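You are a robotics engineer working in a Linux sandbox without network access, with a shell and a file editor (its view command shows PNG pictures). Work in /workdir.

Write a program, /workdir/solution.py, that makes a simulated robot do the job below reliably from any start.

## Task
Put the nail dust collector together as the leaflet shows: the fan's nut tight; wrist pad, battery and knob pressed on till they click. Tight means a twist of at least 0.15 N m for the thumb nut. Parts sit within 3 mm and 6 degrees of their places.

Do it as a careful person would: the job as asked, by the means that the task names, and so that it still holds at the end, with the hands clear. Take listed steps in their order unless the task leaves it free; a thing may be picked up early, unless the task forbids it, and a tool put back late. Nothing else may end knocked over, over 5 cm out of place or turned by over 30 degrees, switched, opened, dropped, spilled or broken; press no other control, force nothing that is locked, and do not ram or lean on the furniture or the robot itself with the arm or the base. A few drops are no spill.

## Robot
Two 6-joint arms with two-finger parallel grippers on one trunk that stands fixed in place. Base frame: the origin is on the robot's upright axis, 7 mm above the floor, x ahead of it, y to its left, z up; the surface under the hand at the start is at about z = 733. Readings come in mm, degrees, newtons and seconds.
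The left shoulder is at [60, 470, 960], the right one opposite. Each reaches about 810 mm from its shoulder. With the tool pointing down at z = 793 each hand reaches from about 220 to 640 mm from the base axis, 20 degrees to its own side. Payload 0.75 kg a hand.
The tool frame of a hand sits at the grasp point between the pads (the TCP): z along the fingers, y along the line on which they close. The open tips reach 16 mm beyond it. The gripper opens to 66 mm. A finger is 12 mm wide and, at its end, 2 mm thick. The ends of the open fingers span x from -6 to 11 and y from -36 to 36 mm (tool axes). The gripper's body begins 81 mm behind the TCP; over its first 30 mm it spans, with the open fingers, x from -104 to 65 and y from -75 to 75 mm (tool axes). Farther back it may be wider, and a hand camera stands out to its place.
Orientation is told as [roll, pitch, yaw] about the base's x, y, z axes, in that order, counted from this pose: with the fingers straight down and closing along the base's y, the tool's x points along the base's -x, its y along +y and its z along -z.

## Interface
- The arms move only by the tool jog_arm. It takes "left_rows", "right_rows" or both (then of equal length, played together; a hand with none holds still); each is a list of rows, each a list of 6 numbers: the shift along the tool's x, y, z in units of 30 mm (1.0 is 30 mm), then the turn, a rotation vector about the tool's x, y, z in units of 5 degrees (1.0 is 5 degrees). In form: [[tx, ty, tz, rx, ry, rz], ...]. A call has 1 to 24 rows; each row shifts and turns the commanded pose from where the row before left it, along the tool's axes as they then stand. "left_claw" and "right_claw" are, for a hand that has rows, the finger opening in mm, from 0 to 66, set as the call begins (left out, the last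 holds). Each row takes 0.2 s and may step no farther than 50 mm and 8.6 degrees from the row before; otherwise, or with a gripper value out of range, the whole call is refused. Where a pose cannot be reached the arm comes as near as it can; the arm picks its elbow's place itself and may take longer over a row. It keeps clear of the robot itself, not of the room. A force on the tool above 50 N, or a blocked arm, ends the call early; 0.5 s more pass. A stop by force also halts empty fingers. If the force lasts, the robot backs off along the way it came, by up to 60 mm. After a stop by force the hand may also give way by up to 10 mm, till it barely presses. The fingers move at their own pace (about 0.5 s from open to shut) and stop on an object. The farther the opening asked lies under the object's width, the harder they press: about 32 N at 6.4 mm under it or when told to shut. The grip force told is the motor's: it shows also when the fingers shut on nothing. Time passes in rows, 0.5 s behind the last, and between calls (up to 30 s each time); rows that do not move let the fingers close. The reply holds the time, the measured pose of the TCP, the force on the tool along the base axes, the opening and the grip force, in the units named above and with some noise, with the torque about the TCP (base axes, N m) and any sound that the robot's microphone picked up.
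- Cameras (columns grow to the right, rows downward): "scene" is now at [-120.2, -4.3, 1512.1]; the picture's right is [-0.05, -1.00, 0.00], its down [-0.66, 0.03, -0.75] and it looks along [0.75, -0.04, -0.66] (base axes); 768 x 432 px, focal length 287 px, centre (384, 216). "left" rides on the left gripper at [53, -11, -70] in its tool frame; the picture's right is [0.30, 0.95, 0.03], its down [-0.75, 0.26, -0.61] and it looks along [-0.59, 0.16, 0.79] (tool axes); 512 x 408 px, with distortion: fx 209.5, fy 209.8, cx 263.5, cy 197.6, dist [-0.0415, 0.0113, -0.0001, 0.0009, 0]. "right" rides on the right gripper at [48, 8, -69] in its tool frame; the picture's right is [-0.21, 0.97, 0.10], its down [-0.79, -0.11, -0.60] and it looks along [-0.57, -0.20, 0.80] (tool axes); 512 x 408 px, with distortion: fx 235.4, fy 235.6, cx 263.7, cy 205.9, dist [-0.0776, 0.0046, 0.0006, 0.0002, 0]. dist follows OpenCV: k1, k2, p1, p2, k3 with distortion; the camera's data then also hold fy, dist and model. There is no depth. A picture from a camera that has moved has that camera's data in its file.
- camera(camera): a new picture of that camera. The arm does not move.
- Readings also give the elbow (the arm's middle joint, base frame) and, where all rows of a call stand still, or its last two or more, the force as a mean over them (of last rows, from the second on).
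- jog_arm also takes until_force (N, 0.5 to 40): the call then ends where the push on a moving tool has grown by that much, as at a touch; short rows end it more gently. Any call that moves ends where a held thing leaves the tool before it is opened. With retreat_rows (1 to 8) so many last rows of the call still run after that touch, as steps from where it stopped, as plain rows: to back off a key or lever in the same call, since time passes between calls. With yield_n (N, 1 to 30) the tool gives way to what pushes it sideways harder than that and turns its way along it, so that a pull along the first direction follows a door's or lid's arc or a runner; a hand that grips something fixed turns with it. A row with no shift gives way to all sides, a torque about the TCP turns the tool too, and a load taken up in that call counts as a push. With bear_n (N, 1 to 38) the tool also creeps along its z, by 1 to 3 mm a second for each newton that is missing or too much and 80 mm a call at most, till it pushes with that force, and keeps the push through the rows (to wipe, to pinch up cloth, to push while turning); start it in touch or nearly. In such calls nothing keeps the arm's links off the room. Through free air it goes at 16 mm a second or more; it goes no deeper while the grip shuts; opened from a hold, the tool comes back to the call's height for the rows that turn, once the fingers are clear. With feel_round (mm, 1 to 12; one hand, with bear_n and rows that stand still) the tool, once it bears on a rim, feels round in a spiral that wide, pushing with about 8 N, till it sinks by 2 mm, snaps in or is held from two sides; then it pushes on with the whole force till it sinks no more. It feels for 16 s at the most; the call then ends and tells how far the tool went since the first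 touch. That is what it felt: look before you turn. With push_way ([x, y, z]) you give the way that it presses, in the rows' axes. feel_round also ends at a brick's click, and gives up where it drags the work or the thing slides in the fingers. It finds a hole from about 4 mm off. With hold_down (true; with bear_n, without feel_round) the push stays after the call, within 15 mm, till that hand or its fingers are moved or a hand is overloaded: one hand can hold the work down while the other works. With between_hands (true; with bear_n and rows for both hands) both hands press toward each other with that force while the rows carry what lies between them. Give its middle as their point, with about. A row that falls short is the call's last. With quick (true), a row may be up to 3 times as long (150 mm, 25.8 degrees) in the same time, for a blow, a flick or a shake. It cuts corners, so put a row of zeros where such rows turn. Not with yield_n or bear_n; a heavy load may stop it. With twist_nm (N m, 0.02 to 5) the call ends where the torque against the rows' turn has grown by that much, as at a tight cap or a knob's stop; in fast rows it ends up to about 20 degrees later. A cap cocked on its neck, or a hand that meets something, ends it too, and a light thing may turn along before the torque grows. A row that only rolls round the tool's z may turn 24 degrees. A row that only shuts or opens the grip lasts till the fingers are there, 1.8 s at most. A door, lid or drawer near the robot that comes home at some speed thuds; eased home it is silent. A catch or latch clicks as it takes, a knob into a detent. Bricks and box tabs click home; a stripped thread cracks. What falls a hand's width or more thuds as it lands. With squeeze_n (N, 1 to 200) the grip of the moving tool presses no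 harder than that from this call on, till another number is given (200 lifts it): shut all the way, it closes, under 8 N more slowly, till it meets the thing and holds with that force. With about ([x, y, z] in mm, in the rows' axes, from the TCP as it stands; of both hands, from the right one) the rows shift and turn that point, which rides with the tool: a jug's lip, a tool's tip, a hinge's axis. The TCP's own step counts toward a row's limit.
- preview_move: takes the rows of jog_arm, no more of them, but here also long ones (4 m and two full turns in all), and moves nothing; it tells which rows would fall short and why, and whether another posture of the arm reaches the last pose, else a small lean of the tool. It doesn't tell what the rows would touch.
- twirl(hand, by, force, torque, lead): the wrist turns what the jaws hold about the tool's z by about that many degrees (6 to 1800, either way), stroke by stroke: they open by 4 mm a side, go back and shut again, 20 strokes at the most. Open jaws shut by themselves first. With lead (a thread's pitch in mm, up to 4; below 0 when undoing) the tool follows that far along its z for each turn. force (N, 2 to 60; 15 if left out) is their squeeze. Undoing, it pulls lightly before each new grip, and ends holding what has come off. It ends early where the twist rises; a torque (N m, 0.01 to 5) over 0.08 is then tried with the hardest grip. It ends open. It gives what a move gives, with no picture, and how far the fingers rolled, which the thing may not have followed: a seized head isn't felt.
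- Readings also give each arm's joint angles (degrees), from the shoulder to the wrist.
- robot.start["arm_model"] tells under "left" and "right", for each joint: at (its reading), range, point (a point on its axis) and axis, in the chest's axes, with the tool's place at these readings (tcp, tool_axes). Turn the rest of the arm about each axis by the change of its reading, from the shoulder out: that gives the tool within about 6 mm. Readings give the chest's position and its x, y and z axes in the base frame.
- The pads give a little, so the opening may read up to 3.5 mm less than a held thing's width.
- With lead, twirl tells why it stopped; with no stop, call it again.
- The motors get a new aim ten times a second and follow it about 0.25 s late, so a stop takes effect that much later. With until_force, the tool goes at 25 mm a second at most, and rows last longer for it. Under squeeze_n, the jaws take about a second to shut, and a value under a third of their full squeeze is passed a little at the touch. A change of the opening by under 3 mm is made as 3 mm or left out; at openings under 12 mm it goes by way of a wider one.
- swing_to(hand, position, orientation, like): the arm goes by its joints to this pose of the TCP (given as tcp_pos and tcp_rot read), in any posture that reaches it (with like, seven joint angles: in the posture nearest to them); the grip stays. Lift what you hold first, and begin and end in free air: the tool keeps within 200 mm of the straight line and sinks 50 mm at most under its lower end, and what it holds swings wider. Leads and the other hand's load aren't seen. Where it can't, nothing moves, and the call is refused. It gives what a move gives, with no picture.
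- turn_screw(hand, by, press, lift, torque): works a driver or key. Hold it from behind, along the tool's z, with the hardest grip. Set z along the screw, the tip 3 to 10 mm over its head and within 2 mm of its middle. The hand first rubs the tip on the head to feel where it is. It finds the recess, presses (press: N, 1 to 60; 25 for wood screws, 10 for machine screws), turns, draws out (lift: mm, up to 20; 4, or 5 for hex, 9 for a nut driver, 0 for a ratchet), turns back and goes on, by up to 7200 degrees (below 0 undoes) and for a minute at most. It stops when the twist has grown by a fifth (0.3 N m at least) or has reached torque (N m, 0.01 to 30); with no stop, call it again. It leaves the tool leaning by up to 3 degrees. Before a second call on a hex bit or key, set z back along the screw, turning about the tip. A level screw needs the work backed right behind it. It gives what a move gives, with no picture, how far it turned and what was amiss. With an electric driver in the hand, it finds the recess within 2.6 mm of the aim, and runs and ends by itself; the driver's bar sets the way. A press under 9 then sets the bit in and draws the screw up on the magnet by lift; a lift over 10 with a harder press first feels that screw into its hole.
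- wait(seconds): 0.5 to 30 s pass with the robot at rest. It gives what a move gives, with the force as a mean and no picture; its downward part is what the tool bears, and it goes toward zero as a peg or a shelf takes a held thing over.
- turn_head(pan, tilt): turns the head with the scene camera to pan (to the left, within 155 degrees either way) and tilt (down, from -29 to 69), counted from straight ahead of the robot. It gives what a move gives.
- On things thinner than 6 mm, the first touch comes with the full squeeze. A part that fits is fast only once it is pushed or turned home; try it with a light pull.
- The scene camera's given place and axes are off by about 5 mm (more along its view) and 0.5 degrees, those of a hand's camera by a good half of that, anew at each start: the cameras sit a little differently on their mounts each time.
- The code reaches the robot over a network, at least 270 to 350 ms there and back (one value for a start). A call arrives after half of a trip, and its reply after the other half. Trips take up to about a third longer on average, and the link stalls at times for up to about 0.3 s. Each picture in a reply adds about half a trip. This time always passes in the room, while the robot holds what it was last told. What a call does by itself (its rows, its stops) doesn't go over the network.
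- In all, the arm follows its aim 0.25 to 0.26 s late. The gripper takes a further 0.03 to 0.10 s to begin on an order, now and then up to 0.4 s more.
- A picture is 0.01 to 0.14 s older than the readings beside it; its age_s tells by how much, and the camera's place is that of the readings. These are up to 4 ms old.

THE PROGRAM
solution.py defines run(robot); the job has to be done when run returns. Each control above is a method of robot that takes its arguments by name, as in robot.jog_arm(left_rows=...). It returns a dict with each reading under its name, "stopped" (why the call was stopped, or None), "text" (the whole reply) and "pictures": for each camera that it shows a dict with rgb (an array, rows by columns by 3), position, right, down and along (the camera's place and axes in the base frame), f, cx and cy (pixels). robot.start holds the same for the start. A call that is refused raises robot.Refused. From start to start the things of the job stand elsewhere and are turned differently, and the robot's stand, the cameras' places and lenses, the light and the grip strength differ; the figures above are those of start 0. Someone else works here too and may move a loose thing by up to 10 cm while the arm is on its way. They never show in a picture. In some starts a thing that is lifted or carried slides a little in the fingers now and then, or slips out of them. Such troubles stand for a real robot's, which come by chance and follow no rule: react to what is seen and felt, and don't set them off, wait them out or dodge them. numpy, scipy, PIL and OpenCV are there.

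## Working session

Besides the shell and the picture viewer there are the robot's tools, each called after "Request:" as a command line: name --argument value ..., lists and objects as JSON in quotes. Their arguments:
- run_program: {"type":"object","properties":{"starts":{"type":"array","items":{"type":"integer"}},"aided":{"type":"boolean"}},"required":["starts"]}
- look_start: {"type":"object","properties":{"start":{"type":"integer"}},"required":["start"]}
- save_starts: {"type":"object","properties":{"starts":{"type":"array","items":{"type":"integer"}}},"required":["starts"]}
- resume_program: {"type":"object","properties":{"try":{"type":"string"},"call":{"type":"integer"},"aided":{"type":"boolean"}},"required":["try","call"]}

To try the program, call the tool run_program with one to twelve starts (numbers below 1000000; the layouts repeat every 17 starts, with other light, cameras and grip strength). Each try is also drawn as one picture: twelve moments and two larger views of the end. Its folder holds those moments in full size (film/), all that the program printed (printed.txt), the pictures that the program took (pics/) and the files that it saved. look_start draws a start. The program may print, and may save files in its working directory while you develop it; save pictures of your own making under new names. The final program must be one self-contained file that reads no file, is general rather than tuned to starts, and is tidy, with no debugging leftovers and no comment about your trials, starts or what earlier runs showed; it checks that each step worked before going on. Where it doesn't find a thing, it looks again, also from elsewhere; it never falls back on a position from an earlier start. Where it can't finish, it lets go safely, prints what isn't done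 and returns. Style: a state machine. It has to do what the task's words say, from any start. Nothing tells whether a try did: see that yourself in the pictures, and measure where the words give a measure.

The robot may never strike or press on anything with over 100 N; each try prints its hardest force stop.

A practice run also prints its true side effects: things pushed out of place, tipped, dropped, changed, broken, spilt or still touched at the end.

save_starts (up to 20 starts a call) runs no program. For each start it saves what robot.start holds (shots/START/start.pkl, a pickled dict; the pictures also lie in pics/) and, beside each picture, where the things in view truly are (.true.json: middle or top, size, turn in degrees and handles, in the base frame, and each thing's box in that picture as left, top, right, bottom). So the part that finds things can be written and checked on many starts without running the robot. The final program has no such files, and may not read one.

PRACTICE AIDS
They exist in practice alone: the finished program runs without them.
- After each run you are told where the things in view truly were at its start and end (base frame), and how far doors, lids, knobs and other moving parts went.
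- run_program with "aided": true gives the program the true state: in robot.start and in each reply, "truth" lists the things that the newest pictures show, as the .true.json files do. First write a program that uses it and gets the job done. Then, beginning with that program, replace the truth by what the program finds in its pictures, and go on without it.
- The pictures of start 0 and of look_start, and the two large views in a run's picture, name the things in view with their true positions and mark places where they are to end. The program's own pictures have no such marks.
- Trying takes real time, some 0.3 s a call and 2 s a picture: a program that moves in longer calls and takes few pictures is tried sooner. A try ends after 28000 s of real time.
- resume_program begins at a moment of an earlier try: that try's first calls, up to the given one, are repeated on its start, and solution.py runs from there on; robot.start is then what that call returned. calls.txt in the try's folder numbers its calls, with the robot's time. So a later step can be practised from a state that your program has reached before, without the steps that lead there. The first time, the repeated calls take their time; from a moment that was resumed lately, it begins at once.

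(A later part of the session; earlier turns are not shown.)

```bash
cd /workdir && cat src/i_job.py
```

```text
# ---------------------------------------------------------------- the job

# Views of the base from which an arm is calibrated: distance, roll, least tilt, cant and finger opening.
CALIBRATION_VIEWS = ((210, 0, 0, 0, 66), (140, -80, 0, 15, 66), (120, -160, 20, 0, 50), (130, -30, 40, -15, 40),
                     (140, 80, 0, -15, 50), (120, 160, 40, 10, 66), (90, 40, 0, 0, 66))
# How far a pose may be off, along and about x, y and z.
LYING, STANDING = (6, 6, 4, 4, 4, 8), (4, 4, 0.2, 0.05, 0.05, 2)
HELD, SLIPPED = (1, 1, 1, 0.25, 0.25, 0.5), (4, 2, 4, 4, 4, 5)
# By the way that a part is fastened: how hard it may be pushed while held, and down to what height over its seat.
PUSHES = {None: (21, 1.5), 'screw': (0, 0), 'click': (31, -4)}


def levelled(pose):
    """The pose set flat on the table, unless it is clearly tilted."""
    return shift(*pose[:2, 3]) @ turn(z=bearing(pose[:, 0])) if arccos(pose[2, 2]) < 1.5 else pose


def by_print(pose, expected, picture):
    """The battery's pose, with its top at the end that bears the print, or as expected where neither broad face shows."""
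    def evidence(option):
        side = np.sign(place(inverse(option), picture.eye)[1])
        patch = place(option, lattice((-12, 11.4 * side, 42), (12, 11.4 * side, 60), 0.8)).reshape(31, -1, 3)
        if unit(picture.eye - patch.mean((0, 1))) @ option[:3, 1] * side < 0.25 or not picture.shows(picture.pixels(patch)).all():
            return 0.0
        return np.abs(np.diff(log_colour(picture.colours(picture.pixels(patch)))[..., 0], axis=0)).mean() - 0.045

    return max((pose, pose @ shift(z=68.1) @ turn(y=180)), key=lambda option: (evidence(option), option[:3, 2] @ expected[:3, 2]))


class Job:
    """Each state is a method that returns the next one. A Setback leads to recover."""

    def __init__(self, robot):
        self.robot = robot
        self.calibration = Calibration(robot.start)
        self.arms = [Arm(robot, side, self.calibration) for side in SHOULDERS]
        self.bench = Bench()
        self.planner = Planner(self.arms, self.bench)
        self.to_do = list(PARTS)[1:]
        self.fastened = set()
        self.setbacks = Counter()
        self.arm, self.name = self.arms[0], 'base'
        self.plan = self.held = self.stops = self.lifted_at = None
        self.tries = 0
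        self.pictures, self.last_seen = [], {}

    def run(self, state):
        while state:
            note('==', state.__name__, self.name, self.arm.side); snapshot(self, state)  #DEV
            try:
                state = state()
            except (Setback, self.robot.Refused) as setback:
                print(f'{self.name}: {setback}')
                note('SETBACK', setback)  #DEV
                self.setbacks[self.name] += 1
                state = self.recover if self.setbacks[self.name] < 5 else None

    # ---- moving about

    @property
    def part(self):
        return PARTS[self.name]

    def middle(self, name):
        return SHAPES[name].middle(self.bench.poses[name])

    def load(self):
        """Points round the hand and what it holds."""
        return np.vstack([hand_cloud(self.arm.opening), place(inverse(self.held.pose), self.part.shape.cloud())])

    def travel(self, joints, opening=None):
        arm = self.arm
        if not arm.aim_known:
            arm.swing(np.clip(arm.joints + (0, -3, 0, 0, 3, 0), *JOINT_RANGE))
        if self.held:
            arm.glide(self.planner.path(arm, joints, self.load(), self.name), 22)
        else:
            arm.glide(self.planner.path(arm, joints, hand_cloud(max(arm.opening, opening or 0))), 32, opening)

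    def use(self, arm):
        """Only one arm is out over the table at a time."""
        if arm is not self.arm:
            self.park()
            self.arm, self.pictures = arm, []

    def park(self):
        if np.abs(self.arm.joints - self.arm.home).max() > 3:
            self.travel(self.arm.home, 66)

    def release(self):
        self.last_seen[self.name] = self.arm.tool @ inverse(self.held.pose)
        self.arm.grip(self.planner.opening(self.name, self.held, self.arm.tool, LEAVING))
        self.held = None
        self.arm.slide(25 * UP - 25 * self.arm.tool[:3, 2], 12)

    # ---- looking

    def look_over_table(self, *kept):
        shot = self.robot.camera(camera='scene')['pictures']['scene']
        self.bench.survey(Picture(shot, self.calibration.to_work(shot_pose(shot))), *kept)
        keep(self.bench.overview.pose, dict(self.bench.poses))  #DEV

    def look(self, keeping=0):
        """Takes a picture with the working hand, and keeps so many of the earlier ones."""
        self.pictures = (self.pictures + [self.arm.look()])[-1 - keeping:]
        return self.pictures[-1]

    def face(self, point, distance, sideways, slant, keeping=0):
        """Takes a picture of the point with either hand; tells whether there was a place to take it from."""
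        options = [(*self.planner.viewpoint(arm, point, distance, sideways, slant), arm) for arm in self.arms]
        cost, joints, arm = min(options, key=lambda option: option[0] + 2 * (option[2] is not self.arm))
        if np.isfinite(cost):
            self.use(arm)
            self.travel(joints, 66)
            self.look(keeping)
        return np.isfinite(cost)

    def search_views(self, size):
        """Views in which the part may show, the likeliest first: its known places, look-alikes, the whole table."""
        name, shape = self.name, self.part.shape
        for point in [shape.middle(poses[name]) for poses in (self.bench.poses, self.last_seen) if name in poses]:
            yield point, 95 + size, 35, 15
            yield point, 95 + size, -35, 30
        yield self.middle('base'), 150 + size, 35, 0
        for pose in self.bench.candidates(name, self.bench.others(name, *BOARDS))[1:5]:
            yield shape.middle(pose), 95 + size, 35, 15
        for point in lattice((320, -450, 10), (640, 450, 10), 180):
            yield point, 130 + size, -35, 15

    def screens(self, name):
        """What may hide the named thing: the collector and what the hand holds."""
        found = [(SHAPES[other], self.bench.poses[other]) for other in self.bench.fitted if other != name and (name, other) not in LOOKS]
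        if self.held and name != self.name:
            found.append((self.part.shape, self.arm.tool @ inverse(self.held.pose)))
        return found

    def recognise(self, name, near, slack=LYING):
        """The best match for the part within a hand's length of a point, if it is good enough."""
        shape, picture = self.bench.look_of(name), self.pictures[-1]
        guesses = [poses[name] for poses in (self.bench.poses, self.last_seen) if name in poses]
        for rest in PARTS[name].rests:
            found = [pose for _, pose in search(picture, shape, *rest, near, 130, 5, likely_floor(name))]
            guesses += found + [found[0] @ inverse(rest.pose) @ turn(z=yaw) @ rest.pose for yaw in range(90, int(rest.period), 90)]
        best = best_fit(shape, guesses, picture, slack, self.screens(name)[-1:] if self.held else ())
        if name == 'battery':
            best = best._replace(pose=by_print(best.pose, self.last_seen.get(name, best.pose), picture))
        whole = len(shape.seen_from(best.pose, picture.eye)[0])
        note('recognise', name, best.share, best.count, whole, between(np.eye(4), best.pose), 'moved', length(best.pose[:2, 3] - near[:2])); keep(picture.pose, {name: best.pose})  #DEV
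        return best if best.share > 0.4 and best.count > min(0.5 * whole, 110) else None

    def track(self, name, slack):
        """Refines a known pose; tells whether the newest picture still shows the thing near it."""
        shape, screens, pose, picture = self.bench.look_of(name), self.screens(name), self.bench.poses[name], self.pictures[-1]
        match = fit(shape, pose, [picture], slack, (6, 4, 3, 2, 2), screens)
        first = match.share  #DEV
        if match.count < 25:
            note('track', name, 'hidden', match.count)  #DEV
            return len(self.pictures) > 1
        if match.count > min(75, len(shape.seen_from(pose, picture.eye)[0]) / 2):
            match = best_fit(shape, [pose, match.pose], picture, slack, screens)
            if match.share < 0.75:
                guesses = [shift(*offset) @ pose @ turn(z=yaw) for offset in np.vstack([ring(4) * 6, ring(8) * 13]) for yaw in (-4, 4)]
                match = best_fit(shape, [match.pose] + guesses, picture, slack, screens)
            if match.share > 0.5 and length(between(pose, match.pose)[:3]) > 4:
                self.pictures = [picture]
            pose = match.pose
        joint = fit(shape, pose, self.pictures, slack if tilt_of(pose) > 0.7 else level(slack), (5, 3, 2, 2), screens)
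        note('track', name, first, match.share, match.count, 'all', joint.share, joint.count, between(self.bench.poses[name], joint.pose)); keep(picture.pose, {name: joint.pose})  #DEV
        if match.share > 0.5:
            self.bench.move(name, by_print(joint.pose, self.bench.poses[name], picture) if name == 'battery' else joint.pose)
        return match.share > 0.5

    def track_collector(self, name):
        """Refines the collector's pose by the named part of it, and seeks it if it has moved."""
        if not self.track(name, STANDING):
            self.pictures, known = self.pictures[-1:], self.bench.poses['base']
            match = self.recognise('base', known[:3, 3])
            self.bench.move('base', levelled(match.pose) if match else known)
            if not match or not self.track(name, STANDING):
                self.bench.move('base', known)
                raise Setback('the collector is not where it was')
        self.bench.move('base', levelled(self.bench.poses['base']))

    def gripping(self):
        return bool(self.held) and self.arm.opening > max(1.2, self.held.width - 6)

    def check_grip(self):
        if not self.gripping():
            raise Setback('it is not in the fingers')

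    def measure_hold(self):
        """Finds how the part sits in the fingers: as it did, unless it fits clearly better another way."""
        self.check_grip()
        pose, pinch, screens = self.arm.tool @ inverse(self.held.pose), self.arm.tool @ PINCH, self.screens(self.name)
        best = fit(self.part.shape, pose, self.pictures[-1:], HELD, (6, 4, 3, 2, 2), screens, pinch)
        how = 'kept'; first = best.share  #DEV
        for lean, swing in sorted(itertools.product((0, -6, 6, -12, 12), (0, -6, 6, -15, 15, -28, 28)), key=length):
            match = fit(self.part.shape, pinch @ turn(lean, swing) @ inverse(pinch) @ pose, self.pictures[-1:], SLIPPED,
                        (20, 14, 11, 8, 6, 4, 3, 2, 2), screens, pinch)
            if match.share > best.share + 0.06:
                best = match
                how = lean, swing  #DEV
            if best.share > 0.68:
                break
        note('hold', how, first, best.share, best.count, between(self.held.pose, inverse(best.pose) @ self.arm.tool), 'w', self.arm.opening); keep(self.pictures[-1].pose, {self.name: best.pose})  #DEV
        self.held = self.held._replace(pose=inverse(best.pose) @ self.arm.tool)
        self.bench.move(self.name, best.pose)

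    def seat_tool(self):
        """The tool's pose that puts the held part on its seat."""
        costs = self.planner.seat_costs(self.arm, self.name, [self.held], spare=0.5)[:, 0]
        tools = np.array(self.planner.seats(self.name)) @ self.held.pose
        if not np.isfinite(costs.min()):
            raise Setback('it cannot be seated as it is held')
        return tools[(costs + np.abs(self.arm.solve(tools) - self.arm.joints).max(1) / 100).argmin()]

    def best_stop(self):
        poses = [pose for pose, _ in self.stops]
        costs = self.planner.grasp_costs(self.arm, self.name, poses, [self.held], spare=1)[:, 0, 0] + [cost for _, cost in self.stops]
        if not np.isfinite(costs.min()):
            raise Setback('there is nowhere to put it')
        return poses[costs.argmin()]

    def off_seat(self):
        """The six-vector from the nearest seat to the part."""
        pose = self.arm.tool @ inverse(self.held.pose) if self.held else self.bench.poses[self.name]
        return min((between(seat, pose) for seat in self.planner.seats(self.name)), key=length)

    def in_guide(self):
        """Whether the part is on its seat, or lacks only its fastening."""
        off, part = self.off_seat(), self.part
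        return length(off[:2]) < 3 and length(off[3:5]) < 6 and abs(off[5]) < 8 and -5 < off[2] < (part.entry if part.hold else 2.5)

    def lean_in(self):
        """Sets one corner of the part into its guide and slides that corner home, so that the rest can follow."""
        arm, entry, foot = self.arm, self.part.entry, np.array([*self.part.foot, 0])
        seat, depth, options = self.seat_tool() @ inverse(self.held.pose), min(entry, 5), []
        for side in np.array([*itertools.product((-1, 1), (-1, 1), (0,))]):
            corner, home = side * np.abs(foot), seat[:3, :3] @ (side * np.sign(foot))
            slope = np.clip(np.degrees((depth / 3 + 1.1) / corner[:2]), -10, 10)
            pose = shift(*-2.5 * home) @ seat @ shift(*corner[:2], entry - depth) @ turn(-slope[1], slope[0]) @ shift(*-corner)
            options.append((pose, corner, home))
        pose, corner, home = max(options, key=lambda option: leeway(arm.solve(option[0] @ self.held.pose)))
        arm.descend(pose @ self.held.pose, place(pose, corner), (1, 2, 1, 0.5), depth + 6, 0)
        note('  leant', corner, between(pose, arm.tool @ inverse(self.held.pose)), arm.force)  #DEV
        point = place(arm.tool @ inverse(self.held.pose), corner)
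        arm.creep((place(seat, corner) + 2 * home - point) * (1, 1, 0) - 1.5 * UP, point)

    def feel_in(self):
        """Lowers the part straight into its guide, and feels round for that if it meets the rim."""
        arm, entry = self.arm, self.part.entry
        goal = shift(z=entry) @ self.seat_tool()
        arm.descend(goal, (goal @ inverse(self.held.pose))[:3, 3], (0.6, 2, 1, 1 if len(self.part.turns) < 3 else 10), 5, 4)
        note('  down', self.off_seat(), arm.force, true_rel(self.name))  #DEV
        if self.off_seat()[2] > entry - 2.5:
            arm.feel_round()
            if self.off_seat()[2] < entry - 2.5:
                dragged = (arm.tool - goal) @ inverse(self.held.pose)
                self.bench.move('base', shift(*dragged[:2, 3]) @ self.bench.poses['base'])

    def sink(self, height):
        """Lowers the part along its guide to that height over the seat, or as far as it goes without force."""
        for _ in range(8):
            before = self.off_seat()[2]
            self.arm.glide([self.arm.solve(shift(z=max(before - 7, height - 2)) @ self.seat_tool())], 3)
            note('  sink', self.off_seat(), self.arm.force, true_rel(self.name))  #DEV
            if not height + 1.5 < self.off_seat()[2] < before - 3:
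                break
        self.look()
        self.measure_hold()

    def on_rim(self):
        """Whether some of the held part's underside has not got into its guide."""
        off = self.off_seat()
        return off[2] + np.radians(np.abs(off[[4, 3]])) @ np.abs(self.part.foot or (0, 0)) > max(self.part.entry - 1.5, 3.5)

    # ---- states

    def survey(self):
        for arm in self.arms:
            arm.swing(arm.home)
        self.robot.turn_head(pan=0, tilt=48)
        self.look_over_table()
        return self.calibrate

    def calibrate(self):
        for arm in sorted(self.arms, key=lambda arm: length((SHOULDERS[arm.side] - self.middle('base'))[:2])):
            self.use(arm)
            for distance, roll, tilt, cant, opening in CALIBRATION_VIEWS:
                cost, joints = self.planner.viewpoint(arm, self.middle('base'), distance, 0, 0, (roll, roll - 20, roll + 20), tilt, cant)
                if not np.isfinite(cost):
                    continue
                self.travel(joints, opening)
                shot = arm.shot()
                self.calibration.add_fingers(arm.side, shot, arm.opening)
                self.pictures = [self.calibration.picture(arm.side, arm.joints, shot, arm.opening)]
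                match = self.recognise('base', self.middle('base'), (20, 20, 20, 4, 4, 8))
                if match and match.share > 0.55:
                    match = fit(SHAPES['base'], match.pose, self.pictures, (20, 20, 20, 4, 4, 8), (3, 2), pivot=match.pose)
                    self.calibration.add_base(arm.side, arm.joints, self.pictures[0], match)
                    self.bench.move('base', self.calibration.bases[-1])
        note('calibrated', self.calibration.table, self.calibration.scale * 208, true('base'))  #DEV
        self.bench.fitted.append('base')
        return self.choose

    def choose(self):
        """Looks over the table and decides what to do next."""
        self.park()
        self.look_over_table()
        self.stops = None
        if not self.to_do:
            return None
        if 'nut' in self.to_do and self.planner.base_too_far():
            return self.make_room
        self.name = self.to_do[0]
        return self.check if self.name in self.bench.fitted else self.find

    def make_room(self):
        """Chooses where the base has to go for the nut to be in reach, and what has to give way to it first."""
        self.name, self.stops = 'base', self.planner.base_stops()
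        if not self.stops:
            raise Setback('there is no free place within reach')
        goal = self.stops[0][0]
        note('base goal', between(np.eye(4), goal), self.stops[0][1], self.planner.in_the_way(goal))  #DEV
        if self.planner.in_the_way(goal):
            self.name = self.planner.in_the_way(goal)[0]
            self.stops = [stop for stop in self.planner.free_stops(self.name) if length(stop[0][:3, 3] - goal[:3, 3]) > 190]
        else:
            self.stops = [stop for stop in self.stops if not self.planner.in_the_way(stop[0])]
        return self.find

    def find(self):
        """Seeks the part with a hand camera, and measures it from two sides."""
        name, size = self.name, length(np.ptp(self.part.shape.cloud(), 0)[:2]) / 2
        for point, distance, sideways, slant in self.search_views(size):
            match = self.face(point, distance, sideways, slant) and self.recognise(name, point)
            if match:
                self.bench.move(name, match.pose)
                if self.face(self.middle(name), 55 + size, -1.3 * sideways, 25, keeping=1) and self.track(name, LYING):
                    self.last_seen[name] = self.bench.poses[name]
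                    return self.prepare if name == 'base' or not self.in_guide() else self.check
        raise Setback('not found')

    def prepare(self):
        """Chooses the arm and the grasp, and whether the part has to be set down on the way."""
        if self.stops:
            self.plan = self.planner.to_table(self.name, self.stops)
        else:
            self.plan = self.planner.to_seat(self.name)
            if self.plan.cost > RELAY_COST + 2:
                stops = self.planner.relay_stops(self.name)
                relay = self.planner.to_table(self.name, stops)
                note('relay', self.plan.cost, relay.cost, len(stops))  #DEV
                if relay.cost < self.plan.cost:
                    self.plan, self.stops = relay, stops
        if not np.isfinite(self.plan.cost):
            raise Setback('no grasp reaches it')
        note('plan', self.plan.cost, self.plan.arm.side, 'tilt', float(arccos(-self.plan.grasp.pose[2, 2])), 'lean', self.plan.lean, 'at', self.plan.grasp.pose[:3, 3])  #DEV
        return self.pick

    def pick(self):
        name, (_, arm, grasp, lean) = self.name, self.plan
        self.use(arm)

        def goal(back):
            return self.bench.poses[name] @ leaning(grasp, lean) @ shift(z=-back)

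        self.travel(arm.solve(shift(z=25) @ goal(25)), self.planner.opening(name, grasp, goal(0), TAKING))
        arm.glide([arm.solve(shift(z=10) @ goal(15))])
        for attempt in range(3):
            self.look(2)
            if not self.track(name, LYING):
                raise Setback('it is not where it was')
            miss = between(goal(0), arm.tool)
            note('miss', miss)  #DEV
            if (np.abs(miss[:3]) < (1.8, 2.5, 1.8)).all():
                break
            arm.settle(goal(0), place(goal(0), (0, 0, TIP - 3)), (1.2, 1.5, 2, 2.5))
        miss = between(self.bench.poses[name] @ grasp.pose @ PINCH, arm.tool @ PINCH)
        self.held = grasp._replace(pose=grasp.pose @ PINCH @ nudge(miss * (1, 0, 1, 0, 1, 0)) @ inverse(PINCH))
        arm.grip(0)
        self.fastened.discard(name)
        return self.drag if name == 'base' else self.lift

    def drag(self):
        """Slides the base over the table by its shaft."""
        start, goal = self.bench.poses['base'], self.best_stop()
        self.check_grip()
        self.arm.slide(place(goal, (*FAN, 1.5)) - place(start, (*FAN, 0)), 6)
        self.bench.move('base', goal)
        note('dragged', between(np.eye(4), start), between(np.eye(4), goal), self.arm.force, true('base'))  #DEV
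        self.arm.relax()
        self.release()
        return self.choose

    def lift(self):
        arm = self.arm
        arm.slide(50 * UP)
        self.lifted_at, self.tries = arm.joints, 0
        self.look()
        self.measure_hold()
        note(true(self.name))  #DEV
        return self.set_down if self.stops else self.align

    def set_down(self):
        arm, pose = self.arm, self.best_stop()
        note('set down', between(np.eye(4), pose))  #DEV
        self.travel(arm.solve(shift(z=45) @ pose @ self.held.pose))
        self.look()
        self.measure_hold()
        goal = pose @ self.held.pose
        arm.descend(goal, goal[:3, 3], (4, 2, 1.5, 4), 6, 2)
        self.bench.move(self.name, pose)
        note(true(self.name))  #DEV
        self.release()
        return self.choose

    def align(self):
        """Carries the part to where the camera sees most of its host, and measures both."""
        arm, host, goal = self.arm, self.part.host, self.seat_tool()
        tools = np.array([shift(*offset) @ shift(z=self.part.entry + height) @ goal for height in (40, 75)
                          for offset in np.vstack([np.zeros((1, 3)), ring(8) * 50, ring(8) * 100])])
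        tools = tools[(leeway(arm.solve(tools)) > 0) & (self.bench.clearance(tools, self.load(), self.name) > 18)]
        if not len(tools):
            raise Setback('no place to look from')
        counts = [len(self.calibration.picture(arm.side, arm.solve(tool), arm.first_shot, arm.opening).edges(
            self.bench.look_of(host), self.bench.poses[host], 2, self.screens(host)[:-1] + [(self.part.shape, tool @ inverse(self.held.pose))])[0])
            for tool in tools]
        self.travel(arm.solve(tools[np.argmax(counts / (1 + length(tools[:, :3, 3] - goal[:3, 3]) / 300))]))
        self.look()
        self.measure_hold()
        self.track_collector(host)
        return self.insert

    def insert(self):
        """Takes the part into its guide and down to its seat."""
        arm, part = self.arm, self.part
        self.travel(arm.solve(shift(z=part.entry + 35) @ self.seat_tool()))
        arm.glide([arm.solve(shift(z=part.entry + 24) @ self.seat_tool())], 5)
        self.look(1)
        self.measure_hold()
        self.track_collector(part.host)
        arm.clicked = False
        if part.foot:
            self.lean_in()
        else:
            self.feel_in()
        note('  entered', self.off_seat(), arm.force, true_rel(self.name))  #DEV
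        self.sink(max(part.entry - 8, 0))
        note('  sunk', self.off_seat(), true_rel(self.name))  #DEV
        if self.on_rim():
            raise Setback('it does not go in')
        if part.entry > 15:
            self.sink(0)
        most, spare = PUSHES[part.hold]
        arm.push(inverse(self.held.pose)[:3, 3], most, self.off_seat()[2] - spare)
        if part.hold == 'click' and arm.clicked:
            self.fastened.add(self.name)
        note('  in', self.off_seat(), true_rel(self.name))  #DEV
        self.release()
        return self.check

    def check(self):
        """Sees how the part sits, from a second side if the first view gives cause for doubt."""
        name, part, bench = self.name, self.part, self.bench
        bench.fitted += [name] * (name not in bench.fitted)
        for sideways in (50, -50):
            if not self.face(self.middle(name), 110, sideways, 35 if part.hold else 20):
                continue
            self.track_collector(part.host)
            guesses = [shift(z=height) @ seat for seat in self.planner.seats(name)[:4] for height in (0, part.entry / 2, part.entry)]
            match = best_fit(part.shape, guesses, self.pictures[0], (1.5, 1.5, 5, 3, 3, 5), self.screens(name))
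            bench.poses[name] = match.pose
            off = self.off_seat()
            note('check', match.share, match.count, off, true_rel(name)); keep(self.pictures[0].pose, {name: match.pose})  #DEV
            if match.share > 0.4 and self.in_guide():
                if part.hold and (name not in self.fastened or off[2] > 2.5):
                    return self.tighten if part.hold == 'screw' else self.press
                bench.poses[name] = match.pose @ inverse(nudge(off)) @ nudge(off * (1, 1, 0, 0, 0, 1))
                self.to_do.remove(name)
                return self.choose
        bench.fitted.remove(name)
        raise Setback('it is not on its seat')

    def tighten(self):
        """Winds the nut down stroke by stroke, and twists it tight while pressing the collector onto the table."""
        self.use(self.planner.nut_turners(self.bench.poses['base'])[0])
        arm, bench = self.arm, self.bench
        stands = shift(*FAN, 44.3 + TIP) @ np.array([turn(z=yaw) @ turn(y=180) @ shift(-1.7) for yaw in range(0, 360, 5)])
        stand = stands[np.abs(arm.solve(bench.poses['base'] @ stands)[:, 5] + 160).argmin()]
        self.travel(arm.solve(shift(z=45) @ bench.poses['base'] @ stand), 50)
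        free = True
        for stroke in range(16):
            self.look()
            self.track_collector('base')
            match = best_fit(SHAPES['nut'], [bench.poses['base'] @ shift(*FAN, z) for z in (42, 45, 48)], self.pictures[0], (1, 1, 4, .1, .1, .1))
            bench.poses['nut'] = match.pose
            note('nut at', match.share, self.off_seat()[:3]); keep(self.pictures[0].pose, {'nut': match.pose})  #DEV
            if match.share < 0.35:
                raise Setback('it is not on the shaft')
            stand = stands[np.abs(arm.solve(bench.poses['base'] @ stands)[:, 5] + 160).argmin()]
            goal = bench.poses['base'] @ stand
            arm.settle(goal, place(goal, (0, 0, TIP)), (0.9, 1.4, 2, 10))
            arm.grip(0)
            if not 20 < arm.opening / self.calibration.scale < 28:
                raise Setback('the fingers are not on it')
            if free or self.off_seat()[2] > 2:
                free = arm.roll(165, 15, twist_nm=0.1)
            else:
                arm.strain(7, (0, 0, TIP))
                note('strained', arm.force, between(goal, arm.tool)[:3])  #DEV
                free = arm.roll(arm.aim[5] + 46, 2, twist_nm=0.26)
                arm.relax()
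                if not free:
                    self.fastened.add('nut')
            note(between(goal, arm.tool)[:3], true_rel('nut'), true('base') and true('base')['yaw'])  #DEV
            arm.grip(50)
            if 'nut' in self.fastened:
                arm.slide(50 * UP)
                return self.check
            arm.roll(-160)
        raise Setback('it does not get tight')

    def press(self):
        """Pushes on the part with the shut fingertips, harder and harder, till it clicks."""
        top = place(self.bench.poses[self.name], (0, 0, self.part.shape.cloud()[:, 2].max()))
        arm, goal = self.planner.presser(self.name, top)
        self.use(arm)
        self.travel(arm.solve(shift(z=30) @ goal), 0)
        arm.clicked = False
        arm.descend(goal, top, (1, 2, 3, 10), 5, 0)
        arm.push(place(inverse(goal), top), 36)
        if not arm.clicked and self.off_seat()[2] > 1.5:
            raise Setback('it does not click')
        self.fastened.add(self.name)
        arm.slide(40 * UP)
        return self.check

    def recover(self):
        arm = self.arm
        if self.name == 'base' or not self.gripping():
            self.held = None
        arm.relax()
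        if not self.held and arm.opening > 2:
            arm.grip(arm.opening + 15)
        if arm.tool[2, 3] < 200:
            arm.slide(50 * UP, 5)
        if not self.held:
            return self.choose
        self.travel(self.lifted_at)
        self.look_over_table(self.name)
        self.tries += 1
        if self.tries > 2 or not np.isfinite(self.planner.seat_costs(arm, self.name, [self.held], 0.5).min()):
            self.stops = self.planner.relay_stops(self.name) + [(pose, cost + 30) for pose, cost in self.planner.free_stops(self.name)]
        return self.set_down if self.stops else self.align


def run(robot):
    job = Job(robot)
    job.run(job.survey)
```

```bash
cd /workdir/dev && cat dv.py hook.py ed.py ov.py reach.py build.py s.sh n.sh res.sh mk.py mm.py mz.py mv.py
```

```text
from sol import *
from tl import *
np.set_printoptions(precision=2,suppress=True,linewidth=170)
def given(c):
    U,_,V=np.linalg.svd(np.c_[c['right'],c['down'],c['along']]); T=shift(*c['position']); T[:3,:3]=U@V; return T
def draw(pic,items,z=2,screens=(),g=.65,reach=2):
    im=cv2.resize(gam(np.clip(pic.rgb,0,255),g),None,fx=z,fy=z,interpolation=cv2.INTER_CUBIC)
    cs,_=cv2.findContours(cv2.resize(pic.covered,None,fx=z,fy=z,interpolation=0),cv2.RETR_LIST,1); cv2.drawContours(im,cs,-1,(0,120,255),1)
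    for sh,T in items:
        P,_,off,cl=pic.edges(sh,T,reach,screens)
        for a,o,c in zip(pic.pixels(P),off,cl): cv2.circle(im,tuple((((a+.5)*z-.5)*16).astype(int)),20,(0,230,0) if c>.1 and abs(o)<.8 else (255,0,0),-1,cv2.LINE_AA,4)
    return im
def crop(im,pic,P,z,w):
    u=(pic.pixels(np.array(P,float))*z).astype(int); im=cv2.copyMakeBorder(im,w,w,w,w,0); u=np.clip(u,0,np.array(im.shape[1::-1])-2*w)
    return im[u[1]:u[1]+2*w,u[0]:u[0]+2*w]
def geofit(build,g,free,views,reaches=(5,4,3,3,2,2,2),sig=2.,pose_sig=(.4,.4,.4,.5,.5,3)):
    """views: list of [picture,pose,screens]; fits geometry g and a small pose change per view"""
    g=dict(g); g0=dict(g); n=len(free); P0=[v[1] for v in views]
    for reach in reaches:
        sh=build(**g); ds=[build(**{**g,k:g[k]+.01}) for k in free]; N=n+6*len(views); H=np.zeros((N,N)); b=np.zeros(N); st=[]
        for i,(pic,T,scr) in enumerate(views):
            P,S,off,cl=pic.edges(sh,T,reach,scr); I=list(range(n))+list(range(n+6*i,n+6*i+6))
            W=1/np.square(pose_sig); H[I[n:],I[n:]]+=W; b[I[n:]]-=W*between(P0[i],T)
            if len(P)<5: continue
            cols=[]
            for d in ds:
                Q=d.seen_from(T,pic.eye)[0]; D=Q[None]-P[:,None]; j=length(D).argmin(1); D=D[np.arange(len(P)),j]; D[length(D)>.1]=0; cols.append((D*S).sum(1)/.01)
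            J=np.c_[np.array(cols).T,S@T[:3,:3],np.radians(np.cross(P-T[:3,3],S))@T[:3,:3]]; w=cl/(1+(off/(.35*reach))**2)**2
            H[np.ix_(I,I)]+=J.T@(J*w[:,None]); b[I]+=J.T@(w*off); st.append(np.mean((abs(off)<.8)&(cl>.1)))
        for j,k in enumerate(free): H[j,j]+=1/sig**2; b[j]-=(g[k]-g0[k])/sig**2
        x=np.linalg.solve(H,b)
        for j,k in enumerate(free): g[k]+=x[j]
        for i,v in enumerate(views): v[1]=v[1]@nudge(x[n+6*i:n+6*i+6])
    print(np.array(st),', '.join(f'{k}={v:.1f}' for k,v in g.items())); return g
import io,zlib,sol
class Dummy:
    class Refused(Exception): pass
def states(n,s): return pickle.load(open(f'/workdir/runs/{n:03d}_start{s}/states.pkl','rb'))
def job_at(n,s,call,state=None):
    S=states(n,s); key=[k for k in S if k[0]<=call and state in(None,k[1])][-1]
    class U(pickle.Unpickler):
        def persistent_load(s,i): return Dummy() if i=='robot' else None if i=='rgb' else getattr(sol,i)
    return U(io.BytesIO(zlib.decompress(S[key]))).load()[0]
def picture_at(L,i,job):
    side=L[i][1]['camera']; S=L[i][2]['pictures'][side]
    if side=='scene': return Picture(S,job.calibration.to_work(shot_pose(S)))
    o=[x[2] for x in L[:i] if 'left_tcp_pos' in x[2]][-1]
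    return job.calibration.picture(side,backward(side,read_pose(o[side+'_tcp_pos'],o[side+'_tcp_rot'])),S,o[side+'_grip_width'])
KEY={'base':'base','rotor':'rotor','duct':'duct','teal':'teal filter','yellow':'yellow filter','grille':'grille','nut':'nut','pad':'pad','battery':'battery','knob':'knob'}
def truths(L,i):
    out={}
    for x in L[:i+1]:
        for t in x[2].get('truth',[]):
            out.update({KEY[k]:t for k in KEY if k in t['name'].split() and 'board' not in t['name'] and 'towel' not in t['name'] and 'shirt' not in t['name']})
    return out
import pickle, time, traceback
np.set_printoptions(precision=1, suppress=True, linewidth=200)
LOG, NOTES, TRUTH = [], [], {}
def note(*a):
    NOTES.append('%d ' % (len(LOG) - 1) + ' '.join('%.2f' % x if isinstance(x, float) else str(x) for x in a))
def keep(*a): LOG[-1][2].setdefault('marks', []).append(a)
def true(name): return next((t for n, t in TRUTH.items() if name.split()[0] in n.split() and 'board' not in n), None)
def true_rel(name, host='base'):
    t, b = true(name), true(host)
    if not t or not b: return None
    s = true('base')['size'][0] / 208
    return 'TRUE', spin(2, -b['yaw']) @ (np.array(t['centre']) - [*b['centre'][:2], b['foot_top_z'][0]]) / s, (t['yaw'] - b['yaw'] + 180) % 360 - 180, t['tilt']
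class Tap:
    def __init__(s, r): s.r = r; s.start = r.start; s.Refused = r.Refused; s.add('start', {}, r.start)
    def add(s, n, k, o):
        LOG.append((n, k, o))
        for t in o.get('truth') or (): TRUTH[t['name']] = t
    def __getattr__(s, n):
        def f(**k):
            try: o = getattr(s.r, n)(**k)
            except s.Refused as e: note('REFUSED', n, e); raise
            s.add(n, k, o); return o
        return f
main = run
def run(robot):
    t = time.process_time()
    try: main(Tap(robot))
    except Exception: note(traceback.format_exc()); print(traceback.format_exc()[-600:])
    note('cpu', time.process_time() - t)
    pickle.dump(LOG, open('log.pkl', 'wb')); pickle.dump(STATES, open('states.pkl', 'wb')); open('notes.txt', 'w').write('\n'.join(NOTES) + '\n')
import io, zlib
STATES = {}
class P(pickle.Pickler):
    def persistent_id(s, o):
        if isinstance(o, Tap): return 'robot'
        if isinstance(o, type) and globals().get(o.__name__) is o: return o.__name__
        if isinstance(o, np.ndarray) and o.ndim == 3 and o.shape[0] > 400 and o.shape[1] > 400: return 'rgb'
def snapshot(job, state):
    b = io.BytesIO(); P(b).dump((job, state.__name__, TRUTH)); STATES[len(LOG) - 1, state.__name__] = zlib.compress(b.getvalue(), 1)
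def restore(robot, folder, call, state):
    class U(pickle.Unpickler):
        def persistent_load(s, i): return robot if i == 'robot' else np.zeros((408, 512, 3), np.float32) if i == 'rgb' else globals()[i]
    job, state, truth = U(io.BytesIO(zlib.decompress(pickle.load(open(f'/workdir/runs/{folder}/states.pkl', 'rb'))[call, state]))).load()
    TRUTH.update(truth); job.pictures = []
    class R: start = pickle.load(open('/workdir/shots/0/start.pkl', 'rb'))
    new = Job(R)
    for a, b in zip([job, job.bench, job.planner, job.calibration] + job.arms, [new, new.bench, new.planner, new.calibration] + new.arms): a.__dict__ = {**b.__dict__, **a.__dict__}
    return job
import re
def sub(f,a,b,n=1):
    p='/workdir/src/'+f; s=open(p).read(); assert s.count(a)==n,(f,a[:60],s.count(a)); open(p,'w').write(s.replace(a,b))
def redef(f,new):
    """replaces the def/class of the same name and indent"""
    p='/workdir/src/'+f; s=open(p).read(); new=new.strip('\n'); ind,kind,name=re.match(r'( *)(def|class) (\w+)',new).groups()
    m=re.findall(rf'^{ind}{kind} {name}\b.*\n(?:(?:\n)*{ind} +.*\n)*',s,re.M); assert len(m)==1,(name,len(m)); open(p,'w').write(s.replace(m[0],new+'\n'))
def drop(f,name,ind=''):
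    p='/workdir/src/'+f; s=open(p).read(); m=re.findall(rf'^{ind}(?:def|class) {name}\b.*\n(?:(?:\n)*{ind} +.*\n)*\n*',s,re.M); assert len(m)==1,(name,len(m)); open(p,'w').write(s.replace(m[0],''))
_redef=redef
def redef(f,new):
    """several defs: those that do not exist yet go in beside their neighbour"""
    s=open('/workdir/src/'+f).read(); new=new.strip('\n'); ind=re.match(' *',new).group()
    names=re.findall(rf'^{ind}(?:def|class) (\w+)',new,re.M)
    old=[m for n in names for m in re.findall(rf'^{ind}(?:def|class) {n}\b.*\n(?:(?:\n)*{ind} +.*\n)*',s,re.M)]; assert old,names
    for m in old[1:]: s=re.sub(r'\n\n?'*0+r'\n+'+re.escape(m),'\n',s,1)
    assert s.count(old[0])==1,names; open('/workdir/src/'+f,'w').write(s.replace(old[0],new+'\n'))
from dv import *
def maps(job,*lift):
    b=job.bench; G=np.stack(np.meshgrid(np.arange(200,840,4.),np.arange(-640,640,4.),[0],indexing='ij'),-1)[:,:,0]
    im=gam(b.overview.colours(b.overview.pixels(G)).clip(0,255),.8); m=np.zeros_like(im); m[b.table>0]=(90,0,0); m[b.wood>0]=(200,160,90); m[b.slate>0]=(90,110,130); m[b.loose>0]=(255,255,255)
    m[b.room(0,*lift)>0]=(120,220,120)
    return np.vstack([im[::-1,::-1],m[::-1,::-1]])
def with_overview(r,s,i,st=None):
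    L=load(r,s); job=job_at(r,s,i,st); k=max(k for k in range(min(i+1,len(L))) if L[k][0]=='camera' and L[k][1]['camera']=='scene')
    job.bench.overview=picture_at(L,k,job); return job,L
if __name__=='__main__':
    ims=[]
    for s,i in ((9,91),(2,46),(1,501),(5,104)):
        job,L=with_overview(32,s,i); ims.append(maps(job,'base',*SMALL_PARTS))
        print(s,{t['name']:(t['centre'],t['size'],t['yaw']) for x in L for t in x[2].get('truth',[]) if 'tub' in t['name']})
    sheet(ims,4,'a.png',[9,2,1,5],(480,480))
from dv import *
import json,sys,time
KEY={'base':'base','rotor':'rotor','duct':'duct','teal':'teal filter','yellow':'yellow filter','grille':'grille','nut':'nut','pad':'pad','battery':'battery','knob':'knob'}
def things(s):
    out={}
    for f in sorted(glob.glob(f'/workdir/shots/{s}/pics/*.true.json')):
        t=json.load(open(f)); t=t.get('things',t) if isinstance(t,dict) else t
        for x in t:
            for k in KEY:
                if k in x['name'].split() and 'board' not in x['name'] and 'towel' not in x['name']: out[KEY[k]]=x
    return out
import os
def cached(s):
    f=f'/workdir/dev/lay{s}.pkl'
    if not os.path.exists(f):
        d=[d for d in sorted(glob.glob('/workdir/runs/*')) if int(d.split('start')[1])%17==s and int(d.split('/')[-1][:3]) in(4,9,17,18,24)][-1]
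        L=pickle.load(open(d+'/log.pkl','rb')); o=[x[2] for x in L if x[0]=='camera' and x[1]['camera']=='scene'][0]
        T=things(s); T.update({KEY[k]:x for x in o['truth'] for k in KEY if k in x['name'].split() and 'board' not in x['name'] and 'towel' not in x['name']})
        pickle.dump((L[0][2],o['pictures']['scene'],T),open(f,'wb'))
    return pickle.load(open(f,'rb'))
def setup(s):
    r=Dummy(); r.start,shot,T=cached(s); job=Job(r); c=job.calibration
    v=np.zeros(38); v[0]=(T['base']['foot_top_z'][0]-735)/12; v[1]=(T['base']['size'][0]/208-1)/.03; c.adopt(v)
    job.bench.survey(Picture(shot,c.to_work(shot_pose(shot))))
    for n,t in T.items():
        rest=PARTS[n].rests[1 if n=='pad' and t['tilt']>45 and len(PARTS[n].rests)>1 else 0].pose
        cl=place(rest,SHAPES[n].cloud()); mid=(cl.max(0)+cl.min(0))/2
        job.bench.poses[n]=c.to_work(shift(*t['centre']))@turn(z=t['yaw'])@shift(*-mid)@rest
    job.bench.fitted.append('base')
    for a in job.arms: a.joints=a.aim=a.home
    return job
def play(job):
    out=[]; b=job.bench
    for _ in range(20):
        if not job.to_do: break
        job.stops=None; job.name=job.to_do[0]
        try:
            if 'nut' in job.to_do and job.planner.base_too_far(): job.make_room()
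            job.prepare(); p=job.plan; job.arm,job.held=p.arm,p.grasp; n=job.name
            t0=arccos(-(b.poses[n]@leaning(p.grasp,p.lean))[2,2])
            pose=job.best_stop() if job.stops else job.seat_tool()@inverse(p.grasp.pose)
            out.append(f"{n[:4]}{'*' if job.stops else ''}:{p.arm.side[0]}{p.cost:.0f}"+(f"/{t0:.0f}>{arccos(-(pose@p.grasp.pose)[2,2]):.0f}" if t0>25 or n=='battery' else '')+(f"L{p.lean}" if abs(p.lean)>7 else '')+(f"w{p.grasp.width}" if p.grasp.width in(4,34) else ''))
            b.move(n,pose)
            if not job.stops:
                b.fitted.append(n); job.to_do.remove(n)
        except Setback as e:
            out.append(f'{job.name}:FAIL'); n=job.to_do.pop(0); b.move(n,job.planner.seats(n)[0]); b.fitted.append(n)
    return ' '.join(out)
if __name__=='__main__':
    for s in map(int,sys.argv[1:]):
        job=setup(s); r=play(job); print(s,between(np.eye(4),job.bench.poses['base'])[[0,1,5]].round(),r,flush=True)
import glob,sys,re
src=''.join(open(f).read() for f in sorted(glob.glob('/workdir/src/*.py')))
open('/workdir/dev/sol.py','w').write(src+'\ndef note(*a): pass\ndef keep(*a): pass\n')
if sys.argv[1:]==['final']: open('/workdir/solution.py','w').write(re.sub(r'.*#DEV\n','',src))
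elif len(sys.argv)>1: open('/workdir/solution.py','w').write(src+''.join('\n\n'+open('/workdir/dev/'+f).read() for f in sys.argv[1:]))
#!/bin/bash
W=${W:-170} ./n.sh "$@" | grep -vE "^[0-9]+ (moved [01]|settled|follow|miss|\{|roll|== (prepare|pick|lift|choose|insert))"
#!/bin/bash
# n.sh run start from to [pattern]
awk -v a=${3:-0} -v b=${4:-99999} '$1+0>=a && $1+0<=b' /workdir/runs/$(printf %03d $1)_start$2/notes.txt | grep -E "${5:-.}" | sed -E 's/\[ +/[/g; s/ +/ /g; s/array//g; s/np.float64//g; s/\. /. /g' | sed -E "s/; the commanded.*//; s/'TRUE', /T/; s/-0\. /0 /g; s/0\. /0 /g" | cut -c1-${W:-190}
#!/bin/bash
# res.sh folder call state
cat > t_res.py <<F
def run(robot):
    job=restore(robot,'$1',$2,'$3'); job.run(job.$3)
F
python build.py t_res.py hook.py && python -c "import sol; print('ok')"
"""mk.py run start call... : pictures with marks"""
from dv import *
import sys
def marked(L,i,z=2):
    while L[i][0]!='camera': i-=1
    S=L[i][2]['pictures'][L[i][1]['camera']]; M=L[i][2].get('marks',[]); poses={}
    for cam,p in M: poses.update(p)
    return draw(Picture(S,M[-1][0] if M else np.eye(4)),[(SHAPES[k],T) for k,T in poses.items()],z)
if __name__=='__main__':
    L=load(int(sys.argv[1]),sys.argv[2]); I=[int(x) for x in sys.argv[3:]]
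    sheet([marked(L,i) for i in I],2 if len(I) in(2,4) else min(3,len(I)),'a.png',I,(512,408) if len(I)>4 or len(I)==3 else (640,510))
"""mm.py run start:call ... : pictures with marks from several starts"""
from mk import *
Ls={}; ims=[]
for a in sys.argv[2:]:
    s,i=a.split(':'); L=Ls.get(s) or Ls.setdefault(s,load(int(sys.argv[1]),s)); ims.append(marked(L,int(i)))
n=len(ims); sheet(ims,2 if n in(2,4) else min(3,n),'a.png',sys.argv[2:],(512,408) if n>4 or n==3 else (640,510))
"""mz.py run start name half call... : zoomed crops round the named thing"""
from dv import *
import sys
L=load(int(sys.argv[1]),sys.argv[2]); name=sys.argv[3].replace('_',' '); w=int(sys.argv[4]); I=[int(x) for x in sys.argv[5:]]; out=[]
for i in I:
    while L[i][0]!='camera': i-=1
    S=L[i][2]['pictures'][L[i][1]['camera']]; M=[m for m in L[i][2].get('marks',[]) if name in m[1]]
    if not M: out.append(gam(S['rgb'],.65)); continue
    pic=Picture(S,M[-1][0]); T=M[-1][1][name]
    out.append(crop(draw(pic,[(SHAPES[name],T)],3),pic,place(T,SHAPES[name].cloud()).mean(0),3,w*3))
sheet(out,min(4,len(I)),'a.png',I,(380,380))
"""mv.py run starts: moves of things that are not being handled"""
from dv import *
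import sys
for s in sys.argv[2:]:
    L=load(int(sys.argv[1]),s); N=open(f'/workdir/runs/{int(sys.argv[1]):03d}_start{s}/notes.txt').read().split('\n')
    S={int(l.split()[0]):l.split('== ')[1] for l in N if ' == ' in l}; last={}; out=[]; cur=''
    for i,x in enumerate(L):
        for t in x[2].get('truth',[]):
            n=t['name']; o=last.get(n); last[n]=(i,t)
            if not o or 'centre' not in t: continue
            d=length(np.subtract(t['centre'],o[1]['centre'])); a=abs((t.get('yaw',0)-o[1].get('yaw',0)+180)%360-180); k=abs(t.get('tilt',0)-o[1].get('tilt',0))
            w=[k for k in KEY if k in n.split()]; short=w[0] if w and 'board' not in n else n.split()[-1]
            mine=short in cur.split() and cur.split()[0] in('lift','align','insert','set_down','drag','tighten','recover','press','hand_over')
            if (d>4 or a>5 or k>4) and not mine and not (short=='rotor' and d<3): out.append(f"{o[0] if i-o[0]>1 else ''}-{i} {short} {d:.0f}mm y{a:.0f} t{t.get('tilt')} in {' '.join(cur.split()[:2])}")
        cur=S.get(i,cur)
    print(s,'; '.join(out))
```

```bash
cd /workdir && ls; ls -d runs/* tries/* 2>/dev/null | tail -20; df -h /workdir | tail -1; rm -f dev/ba4.pkl
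```

```text
dev
pics
runs
shots
solution.py
src
start0
runs/024_start14
runs/024_start15
runs/024_start2
runs/024_start6
runs/024_start8
runs/025_start0
runs/026_start0
runs/027_start0
runs/028_start0
runs/029_start0
runs/030_start0
runs/031_start0
runs/032_start1
runs/032_start2
runs/032_start3
runs/032_start5
runs/032_start6
runs/032_start7
runs/032_start8
runs/032_start9
/dev/vda        252G  4.8G   77G   6% /
```

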